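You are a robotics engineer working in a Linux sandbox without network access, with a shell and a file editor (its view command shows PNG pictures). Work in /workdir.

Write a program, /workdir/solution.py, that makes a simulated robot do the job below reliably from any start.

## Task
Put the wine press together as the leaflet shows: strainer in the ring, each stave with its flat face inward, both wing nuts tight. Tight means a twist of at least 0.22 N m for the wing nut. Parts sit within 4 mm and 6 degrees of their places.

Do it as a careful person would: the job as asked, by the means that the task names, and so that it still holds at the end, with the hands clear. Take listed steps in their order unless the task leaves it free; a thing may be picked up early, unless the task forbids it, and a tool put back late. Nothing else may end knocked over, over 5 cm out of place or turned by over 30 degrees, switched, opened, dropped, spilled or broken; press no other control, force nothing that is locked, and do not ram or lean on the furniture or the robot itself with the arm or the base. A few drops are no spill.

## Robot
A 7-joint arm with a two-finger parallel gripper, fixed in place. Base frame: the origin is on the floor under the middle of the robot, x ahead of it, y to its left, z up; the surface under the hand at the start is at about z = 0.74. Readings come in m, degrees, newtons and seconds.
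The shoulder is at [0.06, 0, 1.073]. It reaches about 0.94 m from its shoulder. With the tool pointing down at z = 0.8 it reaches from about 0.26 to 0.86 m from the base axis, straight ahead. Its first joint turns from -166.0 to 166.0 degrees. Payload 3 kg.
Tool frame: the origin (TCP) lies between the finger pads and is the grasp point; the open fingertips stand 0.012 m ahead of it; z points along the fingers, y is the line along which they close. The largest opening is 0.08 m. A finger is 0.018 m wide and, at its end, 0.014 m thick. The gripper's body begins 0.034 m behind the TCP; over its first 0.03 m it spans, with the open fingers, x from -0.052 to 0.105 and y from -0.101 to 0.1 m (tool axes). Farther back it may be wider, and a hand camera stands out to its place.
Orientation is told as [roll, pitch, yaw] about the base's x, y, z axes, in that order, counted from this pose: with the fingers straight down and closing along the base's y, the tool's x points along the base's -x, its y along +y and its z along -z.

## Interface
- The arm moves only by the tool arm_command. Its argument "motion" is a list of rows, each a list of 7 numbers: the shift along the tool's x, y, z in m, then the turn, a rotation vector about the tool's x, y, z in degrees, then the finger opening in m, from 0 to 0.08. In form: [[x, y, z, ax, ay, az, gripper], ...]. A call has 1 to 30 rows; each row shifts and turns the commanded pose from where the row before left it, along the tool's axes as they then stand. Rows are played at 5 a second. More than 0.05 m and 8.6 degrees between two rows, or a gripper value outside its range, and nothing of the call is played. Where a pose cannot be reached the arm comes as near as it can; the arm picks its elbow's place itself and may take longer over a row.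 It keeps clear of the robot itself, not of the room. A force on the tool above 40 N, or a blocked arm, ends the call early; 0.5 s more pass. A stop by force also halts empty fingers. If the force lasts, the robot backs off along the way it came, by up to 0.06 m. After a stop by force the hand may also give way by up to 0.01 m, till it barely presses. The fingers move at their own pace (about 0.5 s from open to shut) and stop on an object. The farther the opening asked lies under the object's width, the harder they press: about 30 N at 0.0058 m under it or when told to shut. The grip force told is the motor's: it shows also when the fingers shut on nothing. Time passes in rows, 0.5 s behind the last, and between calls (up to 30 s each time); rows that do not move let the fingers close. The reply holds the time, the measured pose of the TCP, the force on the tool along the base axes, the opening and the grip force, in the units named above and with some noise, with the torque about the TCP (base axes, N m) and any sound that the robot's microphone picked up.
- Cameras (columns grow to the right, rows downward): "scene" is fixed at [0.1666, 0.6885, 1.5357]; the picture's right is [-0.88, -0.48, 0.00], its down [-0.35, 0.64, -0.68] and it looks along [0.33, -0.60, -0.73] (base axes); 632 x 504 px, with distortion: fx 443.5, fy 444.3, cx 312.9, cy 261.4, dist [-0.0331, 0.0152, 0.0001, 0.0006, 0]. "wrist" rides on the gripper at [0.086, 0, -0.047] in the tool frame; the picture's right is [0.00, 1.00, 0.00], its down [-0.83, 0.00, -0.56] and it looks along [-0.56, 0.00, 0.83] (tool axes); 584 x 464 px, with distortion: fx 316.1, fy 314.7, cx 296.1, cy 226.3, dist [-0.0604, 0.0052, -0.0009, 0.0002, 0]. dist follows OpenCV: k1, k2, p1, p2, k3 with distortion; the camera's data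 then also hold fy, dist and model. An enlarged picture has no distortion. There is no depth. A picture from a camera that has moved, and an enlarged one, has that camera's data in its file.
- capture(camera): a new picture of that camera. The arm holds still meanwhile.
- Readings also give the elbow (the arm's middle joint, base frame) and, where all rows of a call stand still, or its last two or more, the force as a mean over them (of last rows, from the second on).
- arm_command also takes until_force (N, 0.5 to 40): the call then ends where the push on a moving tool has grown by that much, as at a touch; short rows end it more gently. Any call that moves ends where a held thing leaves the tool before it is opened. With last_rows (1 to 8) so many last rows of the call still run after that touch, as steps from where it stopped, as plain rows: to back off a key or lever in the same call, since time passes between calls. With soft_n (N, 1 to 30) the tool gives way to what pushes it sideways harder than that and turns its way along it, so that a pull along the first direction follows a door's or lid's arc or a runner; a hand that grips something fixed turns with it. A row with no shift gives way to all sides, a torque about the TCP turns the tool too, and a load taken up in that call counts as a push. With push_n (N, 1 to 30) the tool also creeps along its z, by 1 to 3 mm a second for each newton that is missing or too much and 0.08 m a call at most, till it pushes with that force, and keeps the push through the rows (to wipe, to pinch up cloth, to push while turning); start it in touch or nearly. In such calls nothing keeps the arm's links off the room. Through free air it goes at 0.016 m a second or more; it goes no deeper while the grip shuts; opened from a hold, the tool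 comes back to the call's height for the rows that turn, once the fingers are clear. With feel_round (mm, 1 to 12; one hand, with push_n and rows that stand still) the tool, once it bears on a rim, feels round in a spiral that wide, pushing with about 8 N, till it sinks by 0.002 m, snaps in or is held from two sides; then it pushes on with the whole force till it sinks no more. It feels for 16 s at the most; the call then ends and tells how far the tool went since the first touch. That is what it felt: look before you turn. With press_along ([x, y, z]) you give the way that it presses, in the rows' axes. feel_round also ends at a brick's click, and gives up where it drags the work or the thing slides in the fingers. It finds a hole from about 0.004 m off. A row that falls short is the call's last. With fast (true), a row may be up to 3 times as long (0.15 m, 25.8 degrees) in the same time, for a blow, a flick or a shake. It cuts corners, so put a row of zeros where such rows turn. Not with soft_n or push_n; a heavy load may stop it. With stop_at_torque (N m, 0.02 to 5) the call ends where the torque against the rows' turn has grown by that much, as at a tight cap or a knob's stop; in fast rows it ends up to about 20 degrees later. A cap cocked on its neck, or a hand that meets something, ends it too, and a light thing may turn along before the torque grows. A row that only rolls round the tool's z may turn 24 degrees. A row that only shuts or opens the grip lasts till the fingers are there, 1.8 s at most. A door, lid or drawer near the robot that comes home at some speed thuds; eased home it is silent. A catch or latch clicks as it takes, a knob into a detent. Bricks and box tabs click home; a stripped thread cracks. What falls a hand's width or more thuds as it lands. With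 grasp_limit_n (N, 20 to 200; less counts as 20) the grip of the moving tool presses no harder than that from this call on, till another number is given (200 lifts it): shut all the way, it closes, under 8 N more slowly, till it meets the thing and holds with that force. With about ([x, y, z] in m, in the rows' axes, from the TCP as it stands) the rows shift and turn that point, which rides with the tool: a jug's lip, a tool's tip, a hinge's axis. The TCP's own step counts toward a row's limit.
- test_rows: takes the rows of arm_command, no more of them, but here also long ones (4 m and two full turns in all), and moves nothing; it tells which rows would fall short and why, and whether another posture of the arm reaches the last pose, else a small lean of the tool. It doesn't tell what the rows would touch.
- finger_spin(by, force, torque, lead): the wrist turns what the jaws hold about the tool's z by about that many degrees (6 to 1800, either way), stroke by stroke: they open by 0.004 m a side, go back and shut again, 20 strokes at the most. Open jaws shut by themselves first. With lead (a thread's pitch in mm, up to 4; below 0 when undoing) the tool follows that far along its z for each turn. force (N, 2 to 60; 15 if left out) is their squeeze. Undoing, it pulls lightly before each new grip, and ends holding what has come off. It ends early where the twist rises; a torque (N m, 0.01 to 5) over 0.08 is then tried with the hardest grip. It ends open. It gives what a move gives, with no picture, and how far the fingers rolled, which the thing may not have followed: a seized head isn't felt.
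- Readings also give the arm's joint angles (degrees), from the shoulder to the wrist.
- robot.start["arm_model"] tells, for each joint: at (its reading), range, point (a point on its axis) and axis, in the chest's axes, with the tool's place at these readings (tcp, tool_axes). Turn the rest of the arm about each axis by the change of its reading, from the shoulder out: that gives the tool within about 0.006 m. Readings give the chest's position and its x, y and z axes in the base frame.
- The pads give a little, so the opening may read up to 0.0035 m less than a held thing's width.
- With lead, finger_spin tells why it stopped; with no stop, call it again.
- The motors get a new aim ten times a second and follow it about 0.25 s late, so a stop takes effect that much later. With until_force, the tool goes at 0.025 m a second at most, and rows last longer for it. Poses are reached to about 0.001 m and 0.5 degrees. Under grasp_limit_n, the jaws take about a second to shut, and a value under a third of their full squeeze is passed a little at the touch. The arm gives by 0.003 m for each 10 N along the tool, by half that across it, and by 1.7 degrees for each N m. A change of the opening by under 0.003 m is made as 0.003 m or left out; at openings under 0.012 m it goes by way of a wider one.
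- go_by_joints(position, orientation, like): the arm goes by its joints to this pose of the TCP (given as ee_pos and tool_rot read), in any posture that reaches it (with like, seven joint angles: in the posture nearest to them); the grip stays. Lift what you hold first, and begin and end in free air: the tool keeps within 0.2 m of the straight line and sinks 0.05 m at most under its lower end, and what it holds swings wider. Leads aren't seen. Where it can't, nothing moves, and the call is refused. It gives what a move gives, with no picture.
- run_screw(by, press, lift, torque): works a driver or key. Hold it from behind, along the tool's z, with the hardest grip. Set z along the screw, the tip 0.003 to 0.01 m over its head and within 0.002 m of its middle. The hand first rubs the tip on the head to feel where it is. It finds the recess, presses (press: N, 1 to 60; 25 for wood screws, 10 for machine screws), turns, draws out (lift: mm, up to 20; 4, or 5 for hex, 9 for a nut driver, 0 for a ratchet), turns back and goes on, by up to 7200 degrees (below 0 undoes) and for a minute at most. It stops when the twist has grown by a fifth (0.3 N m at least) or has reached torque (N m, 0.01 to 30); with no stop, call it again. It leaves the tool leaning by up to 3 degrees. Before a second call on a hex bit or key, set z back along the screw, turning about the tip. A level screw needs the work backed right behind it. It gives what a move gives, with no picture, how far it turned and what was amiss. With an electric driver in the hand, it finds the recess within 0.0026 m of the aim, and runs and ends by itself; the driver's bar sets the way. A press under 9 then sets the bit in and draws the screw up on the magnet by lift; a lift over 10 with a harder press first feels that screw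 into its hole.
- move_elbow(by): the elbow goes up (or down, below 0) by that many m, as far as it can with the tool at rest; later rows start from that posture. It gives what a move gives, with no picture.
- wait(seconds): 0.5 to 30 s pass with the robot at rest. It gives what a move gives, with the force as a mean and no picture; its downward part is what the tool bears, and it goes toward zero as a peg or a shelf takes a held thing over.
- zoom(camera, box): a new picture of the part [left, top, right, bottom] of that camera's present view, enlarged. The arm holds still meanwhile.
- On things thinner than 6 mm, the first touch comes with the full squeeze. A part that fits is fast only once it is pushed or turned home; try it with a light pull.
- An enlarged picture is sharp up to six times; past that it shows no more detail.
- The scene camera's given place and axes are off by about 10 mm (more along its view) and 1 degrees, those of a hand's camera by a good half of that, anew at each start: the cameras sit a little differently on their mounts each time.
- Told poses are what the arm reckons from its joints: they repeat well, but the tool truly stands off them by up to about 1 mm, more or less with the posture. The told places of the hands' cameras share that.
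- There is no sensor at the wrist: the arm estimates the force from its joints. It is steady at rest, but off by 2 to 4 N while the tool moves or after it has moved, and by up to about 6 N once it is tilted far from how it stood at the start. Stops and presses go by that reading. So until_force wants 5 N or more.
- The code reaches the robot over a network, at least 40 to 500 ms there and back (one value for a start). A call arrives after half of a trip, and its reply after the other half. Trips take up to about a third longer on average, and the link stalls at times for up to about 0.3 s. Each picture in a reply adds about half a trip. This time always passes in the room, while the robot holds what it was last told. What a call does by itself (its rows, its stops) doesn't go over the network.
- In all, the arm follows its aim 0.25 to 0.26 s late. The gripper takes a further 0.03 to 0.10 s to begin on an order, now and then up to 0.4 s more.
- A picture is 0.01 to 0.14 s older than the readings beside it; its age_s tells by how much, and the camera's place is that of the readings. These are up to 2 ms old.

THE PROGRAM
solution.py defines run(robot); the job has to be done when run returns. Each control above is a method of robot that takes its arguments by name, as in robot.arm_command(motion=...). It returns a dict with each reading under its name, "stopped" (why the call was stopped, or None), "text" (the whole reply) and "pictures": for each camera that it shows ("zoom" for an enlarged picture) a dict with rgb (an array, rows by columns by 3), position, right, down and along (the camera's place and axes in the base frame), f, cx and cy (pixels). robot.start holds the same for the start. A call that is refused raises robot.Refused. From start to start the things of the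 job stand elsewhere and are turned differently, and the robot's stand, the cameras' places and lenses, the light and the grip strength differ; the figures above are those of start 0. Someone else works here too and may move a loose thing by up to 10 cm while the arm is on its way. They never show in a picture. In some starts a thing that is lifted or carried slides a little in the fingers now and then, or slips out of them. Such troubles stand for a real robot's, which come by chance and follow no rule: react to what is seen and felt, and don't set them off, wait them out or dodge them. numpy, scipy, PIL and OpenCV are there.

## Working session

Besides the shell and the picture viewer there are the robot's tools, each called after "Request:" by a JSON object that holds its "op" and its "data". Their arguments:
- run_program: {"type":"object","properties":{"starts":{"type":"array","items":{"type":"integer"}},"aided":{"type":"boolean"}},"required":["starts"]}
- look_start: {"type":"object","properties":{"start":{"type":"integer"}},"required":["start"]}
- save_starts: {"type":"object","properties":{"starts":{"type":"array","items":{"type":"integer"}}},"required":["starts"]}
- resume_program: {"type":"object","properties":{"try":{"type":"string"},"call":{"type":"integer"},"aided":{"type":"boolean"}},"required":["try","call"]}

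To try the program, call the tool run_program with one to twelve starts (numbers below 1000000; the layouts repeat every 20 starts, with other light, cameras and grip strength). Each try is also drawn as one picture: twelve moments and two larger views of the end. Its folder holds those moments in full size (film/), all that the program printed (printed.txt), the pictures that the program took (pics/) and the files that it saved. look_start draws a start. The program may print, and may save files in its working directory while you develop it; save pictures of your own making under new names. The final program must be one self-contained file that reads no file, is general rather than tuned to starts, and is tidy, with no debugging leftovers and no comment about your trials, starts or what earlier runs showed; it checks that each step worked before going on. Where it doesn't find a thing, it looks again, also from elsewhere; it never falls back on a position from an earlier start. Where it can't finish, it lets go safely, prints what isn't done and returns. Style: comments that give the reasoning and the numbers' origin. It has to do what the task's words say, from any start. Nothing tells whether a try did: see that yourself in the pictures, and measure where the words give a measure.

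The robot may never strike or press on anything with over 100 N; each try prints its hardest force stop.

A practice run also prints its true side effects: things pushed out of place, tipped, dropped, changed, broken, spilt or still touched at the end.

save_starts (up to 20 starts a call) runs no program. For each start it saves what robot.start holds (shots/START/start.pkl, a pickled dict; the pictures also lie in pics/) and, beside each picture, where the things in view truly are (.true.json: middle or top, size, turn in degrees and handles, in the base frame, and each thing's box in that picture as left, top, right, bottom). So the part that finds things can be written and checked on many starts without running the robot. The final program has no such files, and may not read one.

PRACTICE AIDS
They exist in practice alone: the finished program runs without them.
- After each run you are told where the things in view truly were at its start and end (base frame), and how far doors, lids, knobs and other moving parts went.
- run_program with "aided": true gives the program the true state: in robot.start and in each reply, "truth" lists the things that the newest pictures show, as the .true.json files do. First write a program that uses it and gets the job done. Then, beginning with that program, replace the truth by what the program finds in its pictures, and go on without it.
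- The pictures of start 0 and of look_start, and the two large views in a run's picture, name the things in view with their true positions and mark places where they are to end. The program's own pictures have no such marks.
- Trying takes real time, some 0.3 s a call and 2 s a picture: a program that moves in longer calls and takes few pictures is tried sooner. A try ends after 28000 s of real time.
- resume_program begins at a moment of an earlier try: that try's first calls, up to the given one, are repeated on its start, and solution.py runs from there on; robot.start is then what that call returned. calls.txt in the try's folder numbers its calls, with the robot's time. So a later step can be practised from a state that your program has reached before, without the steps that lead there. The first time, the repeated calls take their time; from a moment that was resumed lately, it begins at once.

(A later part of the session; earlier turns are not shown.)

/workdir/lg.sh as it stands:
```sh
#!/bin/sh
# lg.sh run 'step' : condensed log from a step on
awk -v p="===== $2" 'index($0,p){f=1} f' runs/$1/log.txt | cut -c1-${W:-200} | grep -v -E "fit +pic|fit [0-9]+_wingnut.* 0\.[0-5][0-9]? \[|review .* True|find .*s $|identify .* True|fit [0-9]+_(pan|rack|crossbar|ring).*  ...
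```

Request:
{"op": "run_program", "data": {"starts": [52,53,54,55,56,57,58,59,60,61,62,63]}}

```text
start 52: the program ran to its end; ended at 1452 s after 1045 calls; force stops 0; side effects: none; picture: runs/043_start52/film.png
truly, at the start (base frame, m): press pan middle [0.51, -0.054, 0.838], turned 0.0 degrees; stave ring middle [0.39, 0.172, 0.75], turned -78.0 degrees; round strainer middle [0.414, -0.261, 0.756], turned 86.0 degrees; oak stave middle [0.572, -0.258, 0.798], turned -161.0 degrees; oak stave middle [0.59, -0.311, 0.798], turned -161.0 degrees; oak stave middle [0.607, -0.364, 0.798], turned -161.0 degrees; oak stave middle [0.625, -0.417, 0.798], turned -161.0 degrees; oak stave middle [0.621, -0.241, 0.798], turned -161.0 degrees; oak stave middle [0.639, -0.294, 0.798], turned -161.0 degrees; oak stave middle [0.657, -0.348, 0.798], turned -161.0 degrees; oak stave middle [0.674, -0.401, 0.798], turned -161.0 degrees; oak stave middle [0.67, -0.225, 0.798], turned -161.0 degrees; oak stave middle [0.688, -0.278, 0.798], turned -161.0 degrees; oak stave middle [0.706, -0.331, 0.798], turned -161.0 degrees; oak stave middle [0.724, -0.384, 0.798], turned -161.0 degrees; basket hoop middle [0.447, 0.426, 0.749], turned 150.0 degrees
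truly, at the end (base frame, m): press pan middle [0.51, -0.054, 0.838], turned 0.0 degrees; stave ring middle [0.511, -0.042, 0.795], turned -91.0 degrees; round strainer middle [0.511, -0.042, 0.801], turned 115.0 degrees; oak stave middle [0.453, -0.041, 0.842], turned 179.0 degrees; oak stave middle [0.512, 0.016, 0.842], turned 89.0 degrees; oak stave middle [0.483, 0.009, 0.842], turned 119.0 degrees; oak stave middle [0.562, -0.014, 0.842], turned 29.0 degrees; oak stave middle [0.46, -0.071, 0.842], turned -151.0 degrees; oak stave middle [0.461, -0.012, 0.842], turned 149.0 degrees; oak stave middle [0.541, 0.008, 0.842], turned 59.0 degrees; oak stave middle [0.569, -0.043, 0.842], turned -1.0 degrees; basket hoop middle [0.511, -0.043, 0.887], turned 89.0 degrees; press crossbar middle [0.511, -0.043, 0.943], turned 179.0 degrees; wing nut middle [0.406, -0.041, 0.938], turned 127.0 degrees; wing nut middle [0.614, -0.043, 0.938], turned 113.0 degrees
ring: the ring is no longer where it was
The wine press is assembled.
real 2037

start 53: the program ran to its end; ended at 2033 s after 1332 calls; force stops 0; side effects: none; picture: runs/043_start53/film.png
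truly, at the start (base frame, m): press pan middle [0.304, 0.428, 0.838], turned -47.0 degrees; stave ring middle [0.046, 0.54, 0.75], turned -34.0 degrees; round strainer middle [0.389, 0.219, 0.756], turned -50.0 degrees; oak stave middle [0.468, 0.288, 0.798], turned -131.0 degrees; oak stave middle [0.511, 0.252, 0.798], turned -131.0 degrees; oak stave middle [0.553, 0.215, 0.798], turned -131.0 degrees; oak stave middle [0.595, 0.179, 0.798], turned -131.0 degrees; oak stave middle [0.502, 0.328, 0.798], turned -131.0 degrees; oak stave middle [0.545, 0.291, 0.798], turned -131.0 degrees; oak stave middle [0.587, 0.254, 0.798], turned -131.0 degrees; oak stave middle [0.629, 0.218, 0.798], turned -131.0 degrees; oak stave middle [0.536, 0.367, 0.798], turned -131.0 degrees; oak stave middle [0.578, 0.33, 0.798], turned -131.0 degrees; oak stave middle [0.621, 0.294, 0.798], turned -131.0 degrees; oak stave middle [0.663, 0.257, 0.798], turned -131.0 degrees; basket hoop middle [-0.119, 0.686, 0.749], turned -162.0 degrees
truly, at the end (base frame, m): press pan middle [0.303, 0.428, 0.838], turned -48.0 degrees; stave ring middle [0.313, 0.435, 0.795], turned -76.0 degrees; round strainer middle [0.312, 0.436, 0.801], turned -37.0 degrees; oak stave middle [0.327, 0.378, 0.842], turned -76.0 degrees; oak stave middle [0.297, 0.379, 0.842], turned -106.0 degrees; oak stave middle [0.271, 0.394, 0.842], turned -137.0 degrees; oak stave middle [0.257, 0.451, 0.842], turned 164.0 degrees; oak stave middle [0.256, 0.421, 0.842], turned -167.0 degrees; oak stave middle [0.272, 0.477, 0.842], turned 134.0 degrees; oak stave middle [0.299, 0.492, 0.842], turned 104.0 degrees; oak stave middle [0.355, 0.475, 0.842], turned 45.0 degrees; oak stave middle [0.329, 0.491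, 0.842], turned 74.0 degrees; oak stave middle [0.37, 0.449, 0.842], turned 14.0 degrees; oak stave middle [0.369, 0.419, 0.842], turned -16.0 degrees; oak stave middle [0.353, 0.393, 0.842], turned -46.0 degrees; basket hoop middle [0.313, 0.434, 0.887], turned 153.0 degrees
laying out a wing nut: the wing nut is no longer where it was
laying out a wing nut: the arm did not get to its aim (stopped in row 26: the held thing left the tool; the commanded pose is now the measured one)
laying out a wing nut: the arm did not get to its aim (stopped in row 4: the held thing left the tool; the commanded pose is now the measured one)
laying out a wing nut: the arm did not get to its aim (stopped in row 3: the held thing left the tool; the commanded pose is now the measured one)
laying out a wing nut: the arm did not get to its aim (stopped in row 8: the held thing left the tool; the commanded pose is now the measured one)
The wine press is assembled.
real 2504

start 54: the program ran to its end; ended at 2014 s after 1348 calls; force stops 0; side effects: none; picture: runs/043_start54/film.png
truly, at the start (base frame, m): press pan middle [0.437, 0.409, 0.838], turned -57.0 degrees; stave ring middle [0.155, 0.496, 0.75], turned -56.0 degrees; round strainer middle [0.599, 0.143, 0.756], turned 165.0 degrees; oak stave middle [0.626, 0.318, 0.798], turned -140.0 degrees; oak stave middle [0.663, 0.275, 0.798], turned -140.0 degrees; oak stave middle [0.699, 0.232, 0.798], turned -140.0 degrees; oak stave middle [0.735, 0.19, 0.798], turned -140.0 degrees; oak stave middle [0.666, 0.352, 0.798], turned -140.0 degrees; oak stave middle [0.702, 0.309, 0.798], turned -140.0 degrees; oak stave middle [0.738, 0.266, 0.798], turned -140.0 degrees; oak stave middle [0.775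, 0.223, 0.798], turned -140.0 degrees; oak stave middle [0.706, 0.385, 0.798], turned -140.0 degrees; oak stave middle [0.742, 0.342, 0.798], turned -140.0 degrees; oak stave middle [0.778, 0.3, 0.798], turned -140.0 degrees; oak stave middle [0.814, 0.257, 0.798], turned -140.0 degrees; basket hoop middle [0.015, 0.635, 0.749], turned 95.0 degrees
truly, at the end (base frame, m): press pan middle [0.437, 0.408, 0.838], turned -58.0 degrees; stave ring middle [0.446, 0.414, 0.795], turned -89.0 degrees; round strainer middle [0.447, 0.415, 0.801], turned -164.0 degrees; oak stave middle [0.476, 0.364, 0.842], turned -59.0 degrees; oak stave middle [0.447, 0.355, 0.842], turned -89.0 degrees; oak stave middle [0.418, 0.362, 0.842], turned -119.0 degrees; oak stave middle [0.396, 0.383, 0.842], turned -149.0 degrees; oak stave middle [0.388, 0.412, 0.842], turned -179.0 degrees; oak stave middle [0.395, 0.442, 0.842], turned 151.0 degrees; oak stave middle [0.416, 0.464, 0.842], turned 121.0 degrees; oak stave middle [0.445, 0.472, 0.842], turned 91.0 degrees; oak stave middle [0.474, 0.465, 0.842], turned 61.0 degrees; oak stave middle [0.496, 0.444, 0.842], turned 31.0 degrees; oak stave middle [0.505, 0.415, 0.842], turned 1.0 degrees; oak stave middle [0.498, 0.386, 0.842], turned -29.0 degrees; basket hoop middle [0.446, 0.413, 0.887], turned 36.0 degrees
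ring: the arm did not get to its aim (stopped in row 7: the held thing left the tool; the commanded pose is now the measured one)
strainer: the strainer is no longer where it was
stave 6: the stave is not to be seen in its place
crossbar: the arm did not get to its aim (stopped in row 10: the held thing left the tool; the commanded pose is now the measured one)
The wine press is assembled.
real 2546

start 55: the program ran to its end; ended at 1525 s after 1100 calls; force stops 0; side effects: none; picture: runs/043_start55/film.png
truly, at the start (base frame, m): press pan middle [0.592, 0.445, 0.838], turned 46.0 degrees; stave ring middle [0.421, 0.298, 0.75], turned 39.0 degrees; round strainer middle [0.533, 0.175, 0.756], turned -175.0 degrees; oak stave middle [0.612, 0.257, 0.798], turned -135.0 degrees; oak stave middle [0.652, 0.218, 0.798], turned -135.0 degrees; oak stave middle [0.691, 0.178, 0.798], turned -135.0 degrees; oak stave middle [0.731, 0.138, 0.798], turned -135.0 degrees; oak stave middle [0.649, 0.294, 0.798], turned -135.0 degrees; oak stave middle [0.689, 0.254, 0.798], turned -135.0 degrees; oak stave middle [0.728, 0.215, 0.798], turned -135.0 degrees; oak stave middle [0.768, 0.175, 0.798], turned -135.0 degrees; oak stave middle [0.686, 0.331, 0.798], turned -135.0 degrees; oak stave middle [0.725, 0.291, 0.798], turned -135.0 degrees; oak stave middle [0.765, 0.251, 0.798], turned -135.0 degrees; oak stave middle [0.804, 0.212, 0.798], turned -135.0 degrees; basket hoop middle [0.086, 0.627, 0.749], turned -25.0 degrees
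truly, at the end (base frame, m): press pan middle [0.571, 0.444, 0.838], turned 45.0 degrees; stave ring middle [0.563, 0.452, 0.795], turned 45.0 degrees; round strainer middle [0.563, 0.453, 0.801], turned -160.0 degrees; oak stave middle [0.62, 0.437, 0.842], turned -14.0 degrees; oak stave middle [0.605, 0.411, 0.842], turned -45.0 degrees; oak stave middle [0.579, 0.396, 0.842], turned -75.0 degrees; oak stave middle [0.507, 0.437, 0.842], turned -165.0 degrees; oak stave middle [0.549, 0.396, 0.842], turned -105.0 degrees; oak stave middle [0.522, 0.411, 0.842], turned -135.0 degrees; oak stave middle [0.507, 0.467, 0.842], turned 166.0 degrees; oak stave middle [0.578, 0.509, 0.842], turned 75.0 degrees; oak stave middle [0.522, 0.494, 0.842], turned 135.0 degrees; oak stave middle [0.548, 0.509, 0.842], turned 105.0 degrees; oak stave middle [0.604, 0.494, 0.842], turned 45.0 degrees; oak stave middle [0.62, 0.468, 0.842], turned 16.0 degrees; basket hoop middle [0.564, 0.452, 0.888], turned -70.0 degrees
crossbar: the arm did not get to its aim (stopped in row 5: the held thing left the tool; the commanded pose is now the measured one)
The wine press is assembled.
real 2144

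start 56: the program ran to its end; ended at 1584 s after 1107 calls; force stops 1, the hardest at 40 N; side effects: none; picture: runs/043_start56/film.png
truly, at the start (base frame, m): press pan middle [0.401, 0.445, 0.838], turned -133.0 degrees; stave ring middle [0.16, 0.532, 0.75], turned 47.0 degrees; round strainer middle [0.446, 0.192, 0.756], turned -81.0 degrees; oak stave middle [0.555, 0.29, 0.798], turned -137.0 degrees; oak stave middle [0.593, 0.249, 0.798], turned -137.0 degrees; oak stave middle [0.631, 0.208, 0.798], turned -137.0 degrees; oak stave middle [0.669, 0.167, 0.798], turned -137.0 degrees; oak stave middle [0.593, 0.325, 0.798], turned -137.0 degrees; oak stave middle [0.631, 0.284, 0.798], turned -137.0 degrees; oak stave middle [0.669, 0.243, 0.798], turned -137.0 degrees; oak stave middle [0.707, 0.202, 0.798], turned -137.0 degrees; oak stave middle [0.631, 0.361, 0.798], turned -137.0 degrees; oak stave middle [0.669, 0.319, 0.798], turned -137.0 degrees; oak stave middle [0.707, 0.278, 0.798], turned -137.0 degrees; oak stave middle [0.745, 0.237, 0.798], turned -137.0 degrees; basket hoop middle [0.028, 0.651, 0.749], turned 123.0 degrees
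truly, at the end (base frame, m): press pan middle [0.401, 0.445, 0.838], turned -133.0 degrees; stave ring middle [0.41, 0.436, 0.795], turned 47.0 degrees; round strainer middle [0.41, 0.437, 0.801], turned -65.0 degrees; oak stave middle [0.452, 0.396, 0.842], turned -43.0 degrees; oak stave middle [0.426, 0.379, 0.842], turned -73.0 degrees; oak stave middle [0.396, 0.379, 0.842], turned -103.0 degrees; oak stave middle [0.353, 0.419, 0.842], turned -164.0 degrees; oak stave middle [0.369, 0.393, 0.842], turned -133.0 degrees; oak stave middle [0.353, 0.449, 0.842], turned 167.0 degrees; oak stave middle [0.367, 0.476, 0.842], turned 136.0 degrees; oak stave middle [0.423, 0.492, 0.842], turned 77.0 degrees; oak stave middle [0.393, 0.492, 0.842], turned 107.0 degrees; oak stave middle [0.45, 0.478, 0.842], turned 47.0 degrees; oak stave middle [0.466, 0.452, 0.842], turned 17.0 degrees; oak stave middle [0.467, 0.422, 0.842], turned -13.0 degrees; basket hoop middle [0.41, 0.436, 0.887], turned 81.0 degrees
The wine press is assembled.
real 2213

start 57: the program ran to its end; ended at 1558 s after 1087 calls; force stops 0; side effects: none; picture: runs/043_start57/film.png
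truly, at the start (base frame, m): press pan middle [0.395, 0.423, 0.838], turned -54.0 degrees; stave ring middle [0.129, 0.472, 0.75], turned 51.0 degrees; round strainer middle [0.463, 0.17, 0.756], turned -8.0 degrees; oak stave middle [0.563, 0.228, 0.798], turned -114.0 degrees; oak stave middle [0.614, 0.204, 0.798], turned -114.0 degrees; oak stave middle [0.665, 0.181, 0.798], turned -114.0 degrees; oak stave middle [0.716, 0.158, 0.798], turned -114.0 degrees; oak stave middle [0.585, 0.275, 0.798], turned -114.0 degrees; oak stave middle [0.636, 0.252, 0.798], turned -114.0 degrees; oak stave middle [0.687, 0.229, 0.798], turned -114.0 degrees; oak stave middle [0.738, 0.205, 0.798], turned -114.0 degrees; oak stave middle [0.607, 0.322, 0.798], turned -114.0 degrees; oak stave middle [0.658, 0.299, 0.798], turned -114.0 degrees; oak stave middle [0.708, 0.276, 0.798], turned -114.0 degrees; oak stave middle [0.759, 0.253, 0.798], turned -114.0 degrees; basket hoop middle [-0.016, 0.628, 0.749], turned 20.0 degrees
truly, at the end (base frame, m): press pan middle [0.395, 0.423, 0.838], turned -54.0 degrees; stave ring middle [0.405, 0.429, 0.795], turned -24.0 degrees; round strainer middle [0.405, 0.43, 0.801], turned 28.0 degrees; oak stave middle [0.381, 0.376, 0.842], turned -114.0 degrees; oak stave middle [0.357, 0.395, 0.842], turned -144.0 degrees; oak stave middle [0.371, 0.477, 0.842], turned 126.0 degrees; oak stave middle [0.463, 0.435, 0.842], turned 6.0 degrees; oak stave middle [0.347, 0.423, 0.842], turned -174.0 degrees; oak stave middle [0.351, 0.453, 0.842], turned 155.0 degrees; oak stave middle [0.429, 0.482, 0.842], turned 66.0 degrees; oak stave middle [0.439, 0.382, 0.842], turned -54.0 degrees; oak stave middle [0.399, 0.487, 0.842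], turned 96.0 degrees; oak stave middle [0.452, 0.463, 0.842], turned 36.0 degrees; oak stave middle [0.458, 0.405, 0.842], turned -24.0 degrees; oak stave middle [0.411, 0.371, 0.842], turned -84.0 degrees; basket hoop middle [0.405, 0.43, 0.887], turned -3.0 degrees
hoop: the fingers did not close on the hoop
crossbar: the arm did not get to its aim (stopped in row 4: the held thing left the tool; the commanded pose is now the measured one)
The wine press is assembled.
real 2169

start 58: the program ran to its end; ended at 1523 s after 1041 calls; force stops 0; side effects: none; picture: runs/043_start58/film.png
truly, at the start (base frame, m): press pan middle [0.373, 0.427, 0.838], turned -130.0 degrees; stave ring middle [0.224, 0.568, 0.75], turned -46.0 degrees; round strainer middle [0.491, 0.603, 0.756], turned 21.0 degrees; oak stave middle [0.454, 0.279, 0.798], turned -133.0 degrees; oak stave middle [0.496, 0.241, 0.798], turned -133.0 degrees; oak stave middle [0.537, 0.203, 0.798], turned -133.0 degrees; oak stave middle [0.578, 0.165, 0.798], turned -133.0 degrees; oak stave middle [0.49, 0.317, 0.798], turned -133.0 degrees; oak stave middle [0.531, 0.28, 0.798], turned -133.0 degrees; oak stave middle [0.572, 0.242, 0.798], turned -133.0 degrees; oak stave middle [0.613, 0.204, 0.798], turned -133.0 degrees; oak stave middle [0.525, 0.356, 0.798], turned -133.0 degrees; oak stave middle [0.566, 0.318, 0.798], turned -133.0 degrees; oak stave middle [0.607, 0.28, 0.798], turned -133.0 degrees; oak stave middle [0.648, 0.242, 0.798], turned -133.0 degrees; basket hoop middle [0.044, 0.66, 0.749], turned -13.0 degrees
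truly, at the end (base frame, m): press pan middle [0.373, 0.427, 0.838], turned -130.0 degrees; stave ring middle [0.382, 0.419, 0.795], turned -128.0 degrees; round strainer middle [0.382, 0.42, 0.801], turned 11.0 degrees; oak stave middle [0.345, 0.373, 0.842], turned -128.0 degrees; oak stave middle [0.327, 0.397, 0.842], turned -158.0 degrees; oak stave middle [0.324, 0.427, 0.842], turned 172.0 degrees; oak stave middle [0.36, 0.473, 0.842], turned 111.0 degrees; oak stave middle [0.336, 0.455, 0.842], turned 141.0 degrees; oak stave middle [0.39, 0.476, 0.842], turned 82.0 degrees; oak stave middle [0.418, 0.464, 0.842], turned 52.0 degrees; oak stave middle [0.44, 0.41, 0.842], turned -8.0 degrees; oak stave middle [0.436, 0.44, 0.842], turned 21.0 degrees; oak stave middle [0.428, 0.382, 0.842], turned -38.0 degrees; oak stave middle [0.403, 0.364, 0.842], turned -68.0 degrees; oak stave middle [0.373, 0.361, 0.842], turned -98.0 degrees; basket hoop middle [0.382, 0.419, 0.887], turned -51.0 degrees
crossbar: the crossbar is no longer where it was
crossbar: the crossbar is no longer where it was
The wine press is assembled.
real 2148

start 59: the program ran to its end; ended at 1431 s after 955 calls; force stops 0; side effects: none; picture: runs/043_start59/film.png
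truly, at the start (base frame, m): press pan middle [0.37, 0.475, 0.838], turned -41.0 degrees; stave ring middle [0.141, 0.571, 0.75], turned -53.0 degrees; round strainer middle [0.546, 0.576, 0.756], turned -177.0 degrees; oak stave middle [0.598, 0.465, 0.798], turned -142.0 degrees; oak stave middle [0.632, 0.421, 0.798], turned -142.0 degrees; oak stave middle [0.667, 0.377, 0.798], turned -142.0 degrees; oak stave middle [0.701, 0.333, 0.798], turned -142.0 degrees; oak stave middle [0.639, 0.497, 0.798], turned -142.0 degrees; oak stave middle [0.673, 0.453, 0.798], turned -142.0 degrees; oak stave middle [0.708, 0.409, 0.798], turned -142.0 degrees; oak stave middle [0.742, 0.364, 0.798], turned -142.0 degrees; oak stave middle [0.68, 0.529, 0.798], turned -142.0 degrees; oak stave middle [0.714, 0.485, 0.798], turned -142.0 degrees; oak stave middle [0.749, 0.441, 0.798], turned -142.0 degrees; oak stave middle [0.783, 0.396, 0.798], turned -142.0 degrees; basket hoop middle [-0.003, 0.72, 0.749], turned -62.0 degrees
truly, at the end (base frame, m): press pan middle [0.37, 0.474, 0.838], turned -41.0 degrees; stave ring middle [0.378, 0.483, 0.795], turned -70.0 degrees; round strainer middle [0.378, 0.484, 0.801], turned -158.0 degrees; oak stave middle [0.397, 0.429, 0.842], turned -70.0 degrees; oak stave middle [0.367, 0.426, 0.842], turned -100.0 degrees; oak stave middle [0.34, 0.439, 0.842], turned -131.0 degrees; oak stave middle [0.32, 0.494, 0.842], turned 170.0 degrees; oak stave middle [0.323, 0.463, 0.842], turned -161.0 degrees; oak stave middle [0.333, 0.521, 0.842], turned 140.0 degrees; oak stave middle [0.358, 0.538, 0.842], turned 110.0 degrees; oak stave middle [0.415, 0.528, 0.842], turned 50.0 degrees; oak stave middle [0.388, 0.541,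 0.842], turned 80.0 degrees; oak stave middle [0.433, 0.503, 0.842], turned 20.0 degrees; basket hoop middle [0.377, 0.484, 0.887], turned -103.0 degrees; press crossbar middle [0.378, 0.483, 0.943], turned -41.0 degrees; wing nut middle [0.456, 0.415, 0.938], turned -135.0 degrees
The wine press is assembled.
real 1996

start 60: the program ran to its end; ended at 1486 s after 1089 calls; force stops 0; side effects: none; picture: runs/043_start60/film.png
truly, at the start (base frame, m): press pan middle [0.504, -0.05, 0.838], turned 21.0 degrees; stave ring middle [0.352, 0.17, 0.75], turned -94.0 degrees; round strainer middle [0.288, -0.254, 0.756], turned 176.0 degrees; oak stave middle [0.46, -0.297, 0.798], turned -162.0 degrees; oak stave middle [0.477, -0.35, 0.798], turned -162.0 degrees; oak stave middle [0.495, -0.403, 0.798], turned -162.0 degrees; oak stave middle [0.512, -0.457, 0.798], turned -162.0 degrees; oak stave middle [0.509, -0.281, 0.798], turned -162.0 degrees; oak stave middle [0.527, -0.334, 0.798], turned -162.0 degrees; oak stave middle [0.544, -0.387, 0.798], turned -162.0 degrees; oak stave middle [0.561, -0.44, 0.798], turned -162.0 degrees; oak stave middle [0.559, -0.265, 0.798], turned -162.0 degrees; oak stave middle [0.576, -0.318, 0.798], turned -162.0 degrees; oak stave middle [0.593, -0.371, 0.798], turned -162.0 degrees; oak stave middle [0.611, -0.424, 0.798], turned -162.0 degrees; basket hoop middle [0.388, 0.365, 0.749], turned -66.0 degrees
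truly, at the end (base frame, m): press pan middle [0.503, -0.05, 0.838], turned 20.0 degrees; stave ring middle [0.499, -0.04, 0.795], turned -129.0 degrees; round strainer middle [0.5, -0.039, 0.801], turned -134.0 degrees; oak stave middle [0.52, -0.094, 0.842], turned -69.0 degrees; oak stave middle [0.462, -0.085, 0.842], turned -130.0 degrees; oak stave middle [0.454, -0.003, 0.842], turned 141.0 degrees; oak stave middle [0.536, 0.006, 0.842], turned 51.0 degrees; oak stave middle [0.49, -0.098, 0.842], turned -99.0 degrees; oak stave middle [0.442, -0.03, 0.842], turned 170.0 degrees; oak stave middle [0.509, 0.018, 0.842], turned 81.0 degrees; oak stave middle [0.557, -0.049, 0.842], turned -9.0 degrees; oak stave middle [0.445, -0.06, 0.842], turned -159.0 degrees; oak stave middle [0.479, 0.015, 0.842], turned 110.0 degrees; oak stave middle [0.554, -0.019, 0.842], turned 21.0 degrees; oak stave middle [0.544, -0.077, 0.842], turned -39.0 degrees; basket hoop middle [0.499, -0.039, 0.887], turned -136.0 degrees
The wine press is assembled.
real 2142

start 61: the program ran to its end; ended at 1537 s after 984 calls; force stops 0; side effects: none; picture: runs/043_start61/film.png
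truly, at the start (base frame, m): press pan middle [0.362, 0.44, 0.838], turned -58.0 degrees; stave ring middle [0.134, 0.536, 0.75], turned 140.0 degrees; round strainer middle [0.42, 0.196, 0.756], turned -21.0 degrees; oak stave middle [0.56, 0.258, 0.798], turned -128.0 degrees; oak stave middle [0.604, 0.223, 0.798], turned -128.0 degrees; oak stave middle [0.648, 0.189, 0.798], turned -128.0 degrees; oak stave middle [0.692, 0.154, 0.798], turned -128.0 degrees; oak stave middle [0.592, 0.299, 0.798], turned -128.0 degrees; oak stave middle [0.636, 0.264, 0.798], turned -128.0 degrees; oak stave middle [0.68, 0.229, 0.798], turned -128.0 degrees; oak stave middle [0.724, 0.195, 0.798], turned -128.0 degrees; oak stave middle [0.624, 0.34, 0.798], turned -128.0 degrees; oak stave middle [0.668, 0.305, 0.798], turned -128.0 degrees; oak stave middle [0.712, 0.27, 0.798], turned -128.0 degrees; oak stave middle [0.756, 0.236, 0.798], turned -128.0 degrees; basket hoop middle [-0.02, 0.651, 0.749], turned -52.0 degrees
truly, at the end (base frame, m): press pan middle [0.362, 0.44, 0.838], turned -59.0 degrees; stave ring middle [0.372, 0.445, 0.795], turned 63.0 degrees; round strainer middle [0.372, 0.446, 0.801], turned 10.0 degrees; oak stave middle [0.346, 0.393, 0.842], turned -117.0 degrees; oak stave middle [0.323, 0.413, 0.842], turned -147.0 degrees; oak stave middle [0.32, 0.471, 0.842], turned 153.0 degrees; oak stave middle [0.369, 0.503, 0.842], turned 93.0 degrees; oak stave middle [0.314, 0.442, 0.842], turned -177.0 degrees; oak stave middle [0.34, 0.494, 0.842], turned 123.0 degrees; oak stave middle [0.421, 0.477, 0.842], turned 33.0 degrees; oak stave middle [0.424, 0.418, 0.842], turned -27.0 degrees; oak stave middle [0.399, 0.497, 0.842], turned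 64.0 degrees; oak stave middle [0.431, 0.449, 0.842], turned 3.0 degrees; oak stave middle [0.404, 0.396, 0.842], turned -57.0 degrees; oak stave middle [0.376, 0.387, 0.842], turned -87.0 degrees; basket hoop middle [0.372, 0.445, 0.887], turned -109.0 degrees
The wine press is assembled.
real 2115

start 62: the program ran to its end; ended at 2190 s after 1432 calls; force stops 1, the hardest at 40 N; side effects: none; picture: runs/043_start62/film.png
truly, at the start (base frame, m): press pan middle [0.381, 0.29, 0.838], turned -22.0 degrees; stave ring middle [0.163, 0.43, 0.75], turned -129.0 degrees; round strainer middle [0.583, 0.418, 0.756], turned -65.0 degrees; oak stave middle [0.586, 0.225, 0.798], turned -141.0 degrees; oak stave middle [0.621, 0.181, 0.798], turned -141.0 degrees; oak stave middle [0.656, 0.137, 0.798], turned -141.0 degrees; oak stave middle [0.691, 0.094, 0.798], turned -141.0 degrees; oak stave middle [0.626, 0.257, 0.798], turned -141.0 degrees; oak stave middle [0.661, 0.214, 0.798], turned -141.0 degrees; oak stave middle [0.696, 0.17, 0.798], turned -141.0 degrees; oak stave middle [0.731, 0.126, 0.798], turned -141.0 degrees; oak stave middle [0.667, 0.29, 0.798], turned -141.0 degrees; oak stave middle [0.702, 0.246, 0.798], turned -141.0 degrees; oak stave middle [0.737, 0.203, 0.798], turned -141.0 degrees; oak stave middle [0.772, 0.159, 0.798], turned -141.0 degrees; basket hoop middle [0.039, 0.591, 0.749], turned 22.0 degrees
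truly, at the end (base frame, m): press pan middle [0.381, 0.29, 0.838], turned -22.0 degrees; stave ring middle [0.386, 0.301, 0.795], turned -171.0 degrees; round strainer middle [0.385, 0.301, 0.801], turned -86.0 degrees; oak stave middle [0.395, 0.243, 0.842], turned -81.0 degrees; oak stave middle [0.365, 0.246, 0.842], turned -111.0 degrees; oak stave middle [0.34, 0.264, 0.842], turned -141.0 degrees; oak stave middle [0.331, 0.321, 0.842], turned 159.0 degrees; oak stave middle [0.328, 0.291, 0.842], turned -171.0 degrees; oak stave middle [0.348, 0.346, 0.842], turned 129.0 degrees; oak stave middle [0.376, 0.358, 0.842], turned 100.0 degrees; oak stave middle [0.431, 0.338, 0.842], turned 39.0 degrees; oak stave middle [0.406, 0.355, 0.842], turned 69.0 degrees; oak stave middle [0.443, 0.31, 0.842], turned 9.0 degrees; oak stave middle [0.44, 0.28, 0.842], turned -21.0 degrees; oak stave middle [0.423, 0.256, 0.842], turned -51.0 degrees; basket hoop middle [0.385, 0.301, 0.887], turned -29.0 degrees
stave 8: the arm did not get to its aim (stopped in row 5: the held thing left the tool; the commanded pose is now the measured one)
crossbar: the arm did not get to its aim (stopped in row 3: the held thing left the tool; the commanded pose is now the measured one)
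wing nut 2: the arm did not get to its aim (stopped in row 4: the held thing left the tool; the commanded pose is now the measured one)
The wine press is assembled.
real 2752

start 63: the program ran to its end; ended at 1316 s after 976 calls; force stops 1, the hardest at 40 N; side effects: none; picture: runs/043_start63/film.png
truly, at the start (base frame, m): press pan middle [0.349, 0.367, 0.838], turned -41.0 degrees; stave ring middle [0.142, 0.472, 0.75], turned 125.0 degrees; round strainer middle [0.503, 0.492, 0.756], turned -24.0 degrees; oak stave middle [0.542, 0.245, 0.798], turned -124.0 degrees; oak stave middle [0.589, 0.214, 0.798], turned -124.0 degrees; oak stave middle [0.636, 0.183, 0.798], turned -124.0 degrees; oak stave middle [0.682, 0.152, 0.798], turned -124.0 degrees; oak stave middle [0.571, 0.288, 0.798], turned -124.0 degrees; oak stave middle [0.618, 0.257, 0.798], turned -124.0 degrees; oak stave middle [0.664, 0.226, 0.798], turned -124.0 degrees; oak stave middle [0.711, 0.195, 0.798], turned -124.0 degrees; oak stave middle [0.6, 0.331, 0.798], turned -124.0 degrees; oak stave middle [0.646, 0.3, 0.798], turned -124.0 degrees; oak stave middle [0.693, 0.269, 0.798], turned -124.0 degrees; oak stave middle [0.74, 0.238, 0.798], turned -124.0 degrees; basket hoop middle [-0.017, 0.652, 0.749], turned 17.0 degrees
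truly, at the end (base frame, m): press pan middle [0.349, 0.367, 0.838], turned -41.0 degrees; stave ring middle [0.356, 0.375, 0.795], turned 109.0 degrees; round strainer middle [0.356, 0.376, 0.801], turned -35.0 degrees; oak stave middle [0.4, 0.337, 0.842], turned -40.0 degrees; oak stave middle [0.375, 0.32, 0.842], turned -71.0 degrees; oak stave middle [0.318, 0.331, 0.842], turned -131.0 degrees; oak stave middle [0.311, 0.414, 0.842], turned 139.0 degrees; oak stave middle [0.345, 0.318, 0.842], turned -100.0 degrees; oak stave middle [0.3, 0.356, 0.842], turned -161.0 degrees; oak stave middle [0.336, 0.431, 0.842], turned 110.0 degrees; oak stave middle [0.394, 0.42, 0.842], turned 49.0 degrees; oak stave middle [0.298, 0.386, 0.842], turned 169.0 degrees; oak stave middle [0.367, 0.433, 0.842], turned 79.0 degrees; oak stave middle [0.411, 0.395, 0.842], turned 20.0 degrees; basket hoop middle [0.355, 0.375, 0.887], turned -22.0 degrees; press crossbar middle [0.356, 0.376, 0.943], turned -41.0 degrees
The wine press is assembled.
real 1968
```

```bash
cd /workdir; ls runs | tail -13; for d in runs/043_*; do echo "$d: $(grep -h '^ *[0-9.]* tighten' $d/log.txt | awk '{printf "%.2f ",$NF}') | $(grep -c examine $d/log.txt) exam"; done
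```

```text
042_start43
043_start52
043_start53
043_start54
043_start55
043_start56
043_start57
043_start58
043_start59
043_start60
043_start61
043_start62
043_start63
runs/043_start52: 0.57 0.39 0.58  | 0 exam
runs/043_start53: 0.38 0.44 0.46  | 6 exam
runs/043_start54: 0.32 0.28 0.32 0.27 0.14 0.12 0.71 0.45  | 0 exam
runs/043_start55: 0.04 -0.04 0.40 0.54  | 0 exam
runs/043_start56: 0.37 0.54 0.29 0.52  | 0 exam
runs/043_start57: 0.55 0.40 0.38 0.49  | 0 exam
runs/043_start58: 0.40 0.58 0.48  | 0 exam
runs/043_start59: 0.51 0.35 0.56  | 0 exam
runs/043_start60: -0.08 0.34 0.48 0.49  | 1 exam
runs/043_start61: 0.42 0.53  | 0 exam
runs/043_start62: 0.26 0.50 0.24 0.57  | 1 exam
runs/043_start63: 0.60 0.47  | 0 exam
```

```bash
cd /workdir; python3 - <<'EOF'
import cv2,glob,numpy as np
ims=[]
for d in sorted(glob.glob('runs/043_*')):
    f=sorted(glob.glob(d+'/*wingnut.jpg'),key=lambda f:int(f.split('/')[-1].split('_')[0]))
    im=cv2.imread(sorted(glob.glob(d+'/film/*.png'))[-1]); 
    h,w=im.shape[:2]
    # crop round red press
    b,g,r=im.astype(int).transpose(2,0,1); m=((r>1.9*g)&(r>90)).astype(np.float32); m=cv2.GaussianBlur(m,(0,0),20); y,x=np.unravel_index(m.argmax(),m.shape)
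    y=np.clip(y-20,80,h-80); x=np.clip(x,80,w-80); c=cv2.resize(im[y-80:y+80,x-80:x+80],(330,330),interpolation=cv2.INTER_CUBIC); cv2.putText(c,d[-2:],(5,20),0,.7,(0,255,255),2); ims.append(c)
print(h,w)
cv2.imwrite('v/a.jpg',np.vstack([np.hstack(ims[i:i+4]) for i in (0,4,8)]))
EOF
./lg.sh 043_start53 "laying out" 2>/dev/null | grep -v "  fit \|UNTW\|review\| find \|identify" | cut -c1-200 | head -120
```

```text
400 640
 917.7 ===== laying out a wing nut 0
 917.7   choose 0.3s cost 0 open 0.012 [[0.71, 148.28, -17.88, -28.92]]
 922.3   choose 4.2s cost 10 open 0.058 [[0.74, 28.67, 5.62, -10.28], [0.51, -3.98, 3.47, 49.88]]
 941.1 !! take the wing nut is no longer where it was
 941.1 !! set_down the wing nut is no longer where it was
 941.1 !! lay_out the wing nut is no longer where it was
 944.4 recover  2s 
 944.4 ===== laying out a wing nut 1
 944.4   choose 0.2s cost 0 open 0.058 [[0.74, 86.68, -33.94, 1.97]]
 950.4   choose 0.5s cost 15 open 0.058 [[0.63, -0.03, 0.0, 4.0]]
 956.1   choose 0.4s cost 0 open 0.058 [[0.73, -83.91, 4.97, 0.53]]
 960.5   choose 0.3s cost 0 open 0.058 [[0.66, 54.34, 0.0, -0.0]]
 966.2   choose 0.3s cost 8 open 0.058 [[0.78, 165.61, -4.97, -19.37]]
 971.9 nut_spots wing nut 23s [array([0.6871, 0.5364, 0.757 ])]
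 971.9   choose 1.5s cost 15 open 0.058 [[0.76, -0.02, 0.0, 4.0]]
 982.3   choose 0.3s cost 22 open 0.058 [[0.73, -52.87, -7.97, -6.04]]
 986.3   choose 0.3s cost 0 open 0.058 [[0.77, 49.63, 0.0, -0.0]]
 992.0   choose 0.3s cost 8 open 0.058 [[0.83, 165.16, -5.12, -19.33]]
 998.8 examine wing nut 43s True
 998.8   choose 5.3s cost 0 open 0.058 [[0.78, 180.02, 0.01, -34.0]]
1012.1   choose 3.2s cost 100 open 0.058 [[0.82, 19.18, 7.0, -20.12], [0.51, 85.9, -5.98, 0.43], [0.51, -94.0, 29.93, -2.09]]
1035.8   feel False left [-1.  -0.3 -0.1] | p [0.6867 0.5342 0.7571] pol [ 18.   7. -21.] F [1.3, 2.0, 1.0] T [-0.27, 0.02, 0.15] w 0.0581 
1038.5   grip 0.0 22.8 | p [0.6864 0.5341 0.7571] pol [ 18.   7. -21.] F [1.6, 0.8, 0.6] T [-0.16, 0.1, 0.16] w 0.0452 
1039.8 take wing nut 21s 
1039.8   choose 0.8s cost 100 open 0.051 [[0.51, 85.81, -5.98, 0.32], [0.51, -94.0, 29.93, -2.09]]
1046.2   STOP 26 {} | p [0.0229 0.5082 0.9691] pol [86. -6.  0.] F [3.0, -1.0, 1.1] T [-0.01, 0.37, 0.17] w 0.0 stopped in row 26: the held thing left the tool; the commanded pose is now the measured 
1046.2   SOUND ['heard: thud']
1046.2 !! bring the arm did not get to its aim (stopped in row 26: the held thing left the tool; the commanded pose is now the measured one)
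1046.2 !! bring the arm did not get to its aim (stopped in row 26: the held thing left the tool; the commanded pose is now the measured one)
1046.2 !! set_in the arm did not get to its aim (stopped in row 26: the held thing left the tool; the commanded pose is now the measured one)
1046.2 !! set_down the arm did not get to its aim (stopped in row 26: the held thing left the tool; the commanded pose is now the measured one)
1046.2 !! set_down the arm did not get to its aim (stopped in row 26: the held thing left the tool; the commanded pose is now the measured one)
1046.2 !! lay_out the arm did not get to its aim (stopped in row 26: the held thing left the tool; the commanded pose is now the measured one)
1048.2 recover  1s 
1048.2 ===== laying out a wing nut 2
1048.2   choose 0.2s cost 0 open 0.000 [[0.55, 27.72, -15.81, 30.1]]
1051.9   choose 0.4s cost 0 open 0.000 [[0.55, -0.04, 0.02, 34.0]]
1055.4   choose 0.2s cost 0 open 0.000 [[0.49, -88.31, 5.0, 0.15]]
1060.0   choose 0.2s cost 0 open 0.000 [[0.42, 59.79, 0.0, -0.0]]
1065.7   choose 0.2s cost 0 open 0.000 [[0.62, 167.82, -1.05, -4.89]]
1071.1 nut_spots wing nut 16s [array([0.0999, 0.5043, 0.753 ])]
1071.1   choose 1.3s cost 0 open 0.000 [[0.55, -0.03, 0.02, 34.0]]
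1081.2   choose 0.3s cost 0 open 0.000 [[0.49, -82.68, 4.96, 0.64]]
1092.5   choose 0.3s cost 0 open 0.000 [[0.45, 53.21, 0.0, -0.0]]
1098.1   choose 0.2s cost 0 open 0.000 [[0.57, 166.8, -1.14, -4.87]]
1103.5 examine wing nut 34s True
1103.5   choose 5.3s cost 0 open 0.000 [[0.47, 147.38, -18.33, -28.64]]
1117.8   choose 4.3s cost 0 open 0.058 [[0.5, 189.01, -0.6, 0.55], [0.51, -4.0, -0.0, -0.0]]
1138.8   feel False left [-0.5 -0.5  0.1] | p [0.0985 0.5028 0.762 ] pol [190.  -1.   1.] F [0.8, -1.2, 0.5] T [-0.01, 0.13, 0.27] w 0.0581 
1141.4   grip 0.0 22.8 | p [0.0981 0.5029 0.7621] pol [190.  -1.   1.] F [0.7, -1.4, 0.2] T [0.01, 0.12, 0.26] w 0.0456 
1142.7 take wing nut 23s 
1142.7   choose 0.6s cost 0 open 0.052 [[0.51, 176.04, -0.09, 0.07]]
1146.6 bring  11s 
1146.6 bring  11s 
1157.8   feel False left [ 0.2 -0.1 -0.4] | p [0.0241 0.5108 0.7699] pol [176.   0.   1.] F [0.8, -1.7, 0.3] T [0.01, 0.05, 0.22] w 0.0456 
1163.2   feel False left [ 0.5 -0.  -1.4] | p [0.024  0.5108 0.7621] pol [176.  -0.   1.] F [0.0, -0.2, 3.8] T [-0.09, 0.04, 0.22] w 0.0456 
1164.3 set_in  28s 
1166.5   grip 0.058 0.1 | p [0.024  0.51   0.7611] pol [176.   0.   2.] F [0.6, 0.3, 1.2] T [-0.09, 0.09, 0.3] w 0.0585 
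1167.9 let_go  2s 
1167.9   choose 0.1s cost 0 open 0.058 [[0.47, 147.42, -18.31, -28.65]]
1173.1 set_down wing nut 34s 
1173.1 set_down wing nut 58s 
1173.1 lay_out wing nut 121s 
1173.1 ===== laying out a wing nut 0
1173.1   choose 0.8s cost 0 open 0.058 [[0.44, 147.2, -18.42, -28.58]]
1179.6   choose 3.3s cost 5 open 0.058 [[0.47, -73.34, -21.96, -6.57], [0.51, 91.43, -52.98, -1.33]]
1205.0   feel False left [ 0.4 -0.2  0.2] | p [0.5136 0.1353 0.7559] pol [-72. -20.  -7.] F [0.6, 0.7, 1.4] T [-0.19, 0.1, 0.15] w 0.0585 
1207.7   grip 0.0 22.5 | p [0.5136 0.1352 0.756 ] pol [-72. -20.  -7.] F [0.6, 0.7, 1.4] T [-0.2, 0.11, 0.14] w 0.0452 
1209.2   STOP 4 {} | p [0.5137 0.135  0.78  ] pol [-72. -20.  -7.] F [2.3, 0.3, 1.1] T [-0.06, 0.35, 0.03] w 0.0 stopped in row 4: the held thing left the tool; the commanded pose is now the measured 
1209.2 !! take the arm did not get to its aim (stopped in row 4: the held thing left the tool; the commanded pose is now the measured one)
1209.2 !! set_down the arm did not get to its aim (stopped in row 4: the held thing left the tool; the commanded pose is now the measured one)
1209.2 !! lay_out the arm did not get to its aim (stopped in row 4: the held thing left the tool; the commanded pose is now the measured one)
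1211.5 recover  1s 
1211.5 ===== laying out a wing nut 1
1211.5   choose 0.2s cost 0 open 0.000 [[0.5, -55.72, 28.09, 19.15]]
1223.5   choose 2.6s cost 5 open 0.058 [[0.48, -73.0, -21.84, -6.68], [0.51, 91.43, -52.98, -1.33]]
1244.4   feel False left [ 0.  -0.2 -0.1] | p [0.5159 0.1379 0.7565] pol [-74. -21.  -6.] F [2.8, -1.6, 1.4] T [-0.03, 0.37, 0.22] w 0.0574 
1247.0   grip 0.0 23.2 | p [0.5157 0.1381 0.7562] pol [-73. -21.  -6.] F [2.7, -2.0, 0.8] T [0.09, 0.33, 0.13] w 0.0445 
1248.5 take wing nut 19s 
1248.5   choose 0.6s cost 8 open 0.050 [[0.39, -73.29, 50.79, 15.48]]
1250.1   STOP 17 {} | p [0.5153 0.1381 0.8802] pol [-73. -21.  -6.] F [0.3, -1.4, 1.2] T [0.01, 0.06, 0.31] w 0.0 stopped in row 3: the held thing left the tool; the commanded pose is now the measured
1250.1 !! bring the arm did not get to its aim (stopped in row 3: the held thing left the tool; the commanded pose is now the measured one)
1250.1 !! bring the arm did not get to its aim (stopped in row 3: the held thing left the tool; the commanded pose is now the measured one)
1250.1 !! set_in the arm did not get to its aim (stopped in row 3: the held thing left the tool; the commanded pose is now the measured one)
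1250.1 !! set_down the arm did not get to its aim (stopped in row 3: the held thing left the tool; the commanded pose is now the measured one)
1250.1 !! set_down the arm did not get to its aim (stopped in row 3: the held thing left the tool; the commanded pose is now the measured one)
1250.1 !! lay_out the arm did not get to its aim (stopped in row 3: the held thing left the tool; the commanded pose is now the measured one)
1252.7 recover  2s 
1252.7 ===== laying out a wing nut 2
1252.7   choose 0.2s cost 0 open 0.000 [[0.48, -84.84, 33.86, 3.06]]
1264.8   choose 3.1s cost 0 open 0.058 [[0.47, -66.49, -0.0, -0.0], [0.51, -88.0, -0.0, -0.0]]
1284.9   feel False left [ 0.4 -0.2 -0.1] | p [0.5145 0.1289 0.7617] pol [-66.   0.  -0.] F [1.4, -0.6, 3.0] T [-0.12, 0.13, 0.13] w 0.0578 
1287.5   grip 0.0 22.5 | p [0.5146 0.1289 0.7618] pol [-66.   0.  -0.] F [1.4, -0.3, 1.3] T [-0.13, 0.13, 0.19] w 0.0456 
1289.0 take wing nut 20s 
1289.0   choose 0.6s cost 0 open 0.052 [[0.51, -58.02, 0.11, -0.17]]
1291.6   STOP 11 {} | p [0.542  0.074  0.9738] pol [-63.   0.   0.] F [2.9, 0.4, -0.7] T [-0.12, 0.41, 0.04] w 0.0 stopped in row 8: the held thing left the tool; the commanded pose is now the measure
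1291.6   SOUND ['heard: thud']
1291.6 !! bring the arm did not get to its aim (stopped in row 8: the held thing left the tool; the commanded pose is now the measured one)
1291.6 !! bring the arm did not get to its aim (stopped in row 8: the held thing left the tool; the commanded pose is now the measured one)
1291.6 !! set_in the arm did not get to its aim (stopped in row 8: the held thing left the tool; the commanded pose is now the measured one)
1291.6 !! set_down the arm did not get to its aim (stopped in row 8: the held thing left the tool; the commanded pose is now the measured one)
1291.6 !! set_down the arm did not get to its aim (stopped in row 8: the held thing left the tool; the commanded pose is now the measured one)
1291.6 !! lay_out the arm did not get to its aim (stopped in row 8: the held thing left the tool; the commanded pose is now the measured one)
1293.5 recover  1s 
1293.5 ===== laying out a wing nut 3
1293.5   choose 0.3s cost 0 open 0.000 [[0.53, 27.62, -15.76, 30.13]]
1298.1   choose 0.3s cost 0 open 0.000 [[0.53, -0.04, 0.02, 34.0]]
1301.5   choose 0.2s cost 0 open 0.000 [[0.47, -88.95, 5.0, 0.09]]
1306.1   choose 0.2s cost 0 open 0.000 [[0.4, 60.64, 0.0, -0.0]]
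1312.0   choose 0.2s cost 0 open 0.000 [[0.6, 167.93, -1.05, -4.89]]
1317.7 nut_spots wing nut 17s [array([0.5581, 0.1615, 0.765 ])]
1317.7   choose 1.7s cost 0 open 0.000 [[0.57, -0.03, 0.02, 34.0]]
1327.8   choose 0.2s cost 0 open 0.000 [[0.51, -81.66, 4.95, 0.72]]
1333.3   choose 0.4s cost 0 open 0.000 [[0.47, 52.1, 0.0, -0.0]]
1344.8   choose 0.3s cost 0 open 0.000 [[0.58, 166.59, -1.16, -4.86]]
1350.5 examine wing nut 36s True
1350.5 !! choose no pose of the hand is both in reach and clear
1350.5 !! take no pose of the hand is both in reach and clear
1350.5   choose 11.4s cost 32 open 0.000 [[0.51, 167.33, 0.0, 0.0]]
1374.9   feel True left [-0.5  0.1 -3.2] | p [0.5748 0.1832 0.7874] pol [165.  -0.   0.] F [1.2, -2.0, 1.2] T [0.11, 0.07, 0.25] w 0.0 stopped in row 2: the force on the tool changed by as much as was
```

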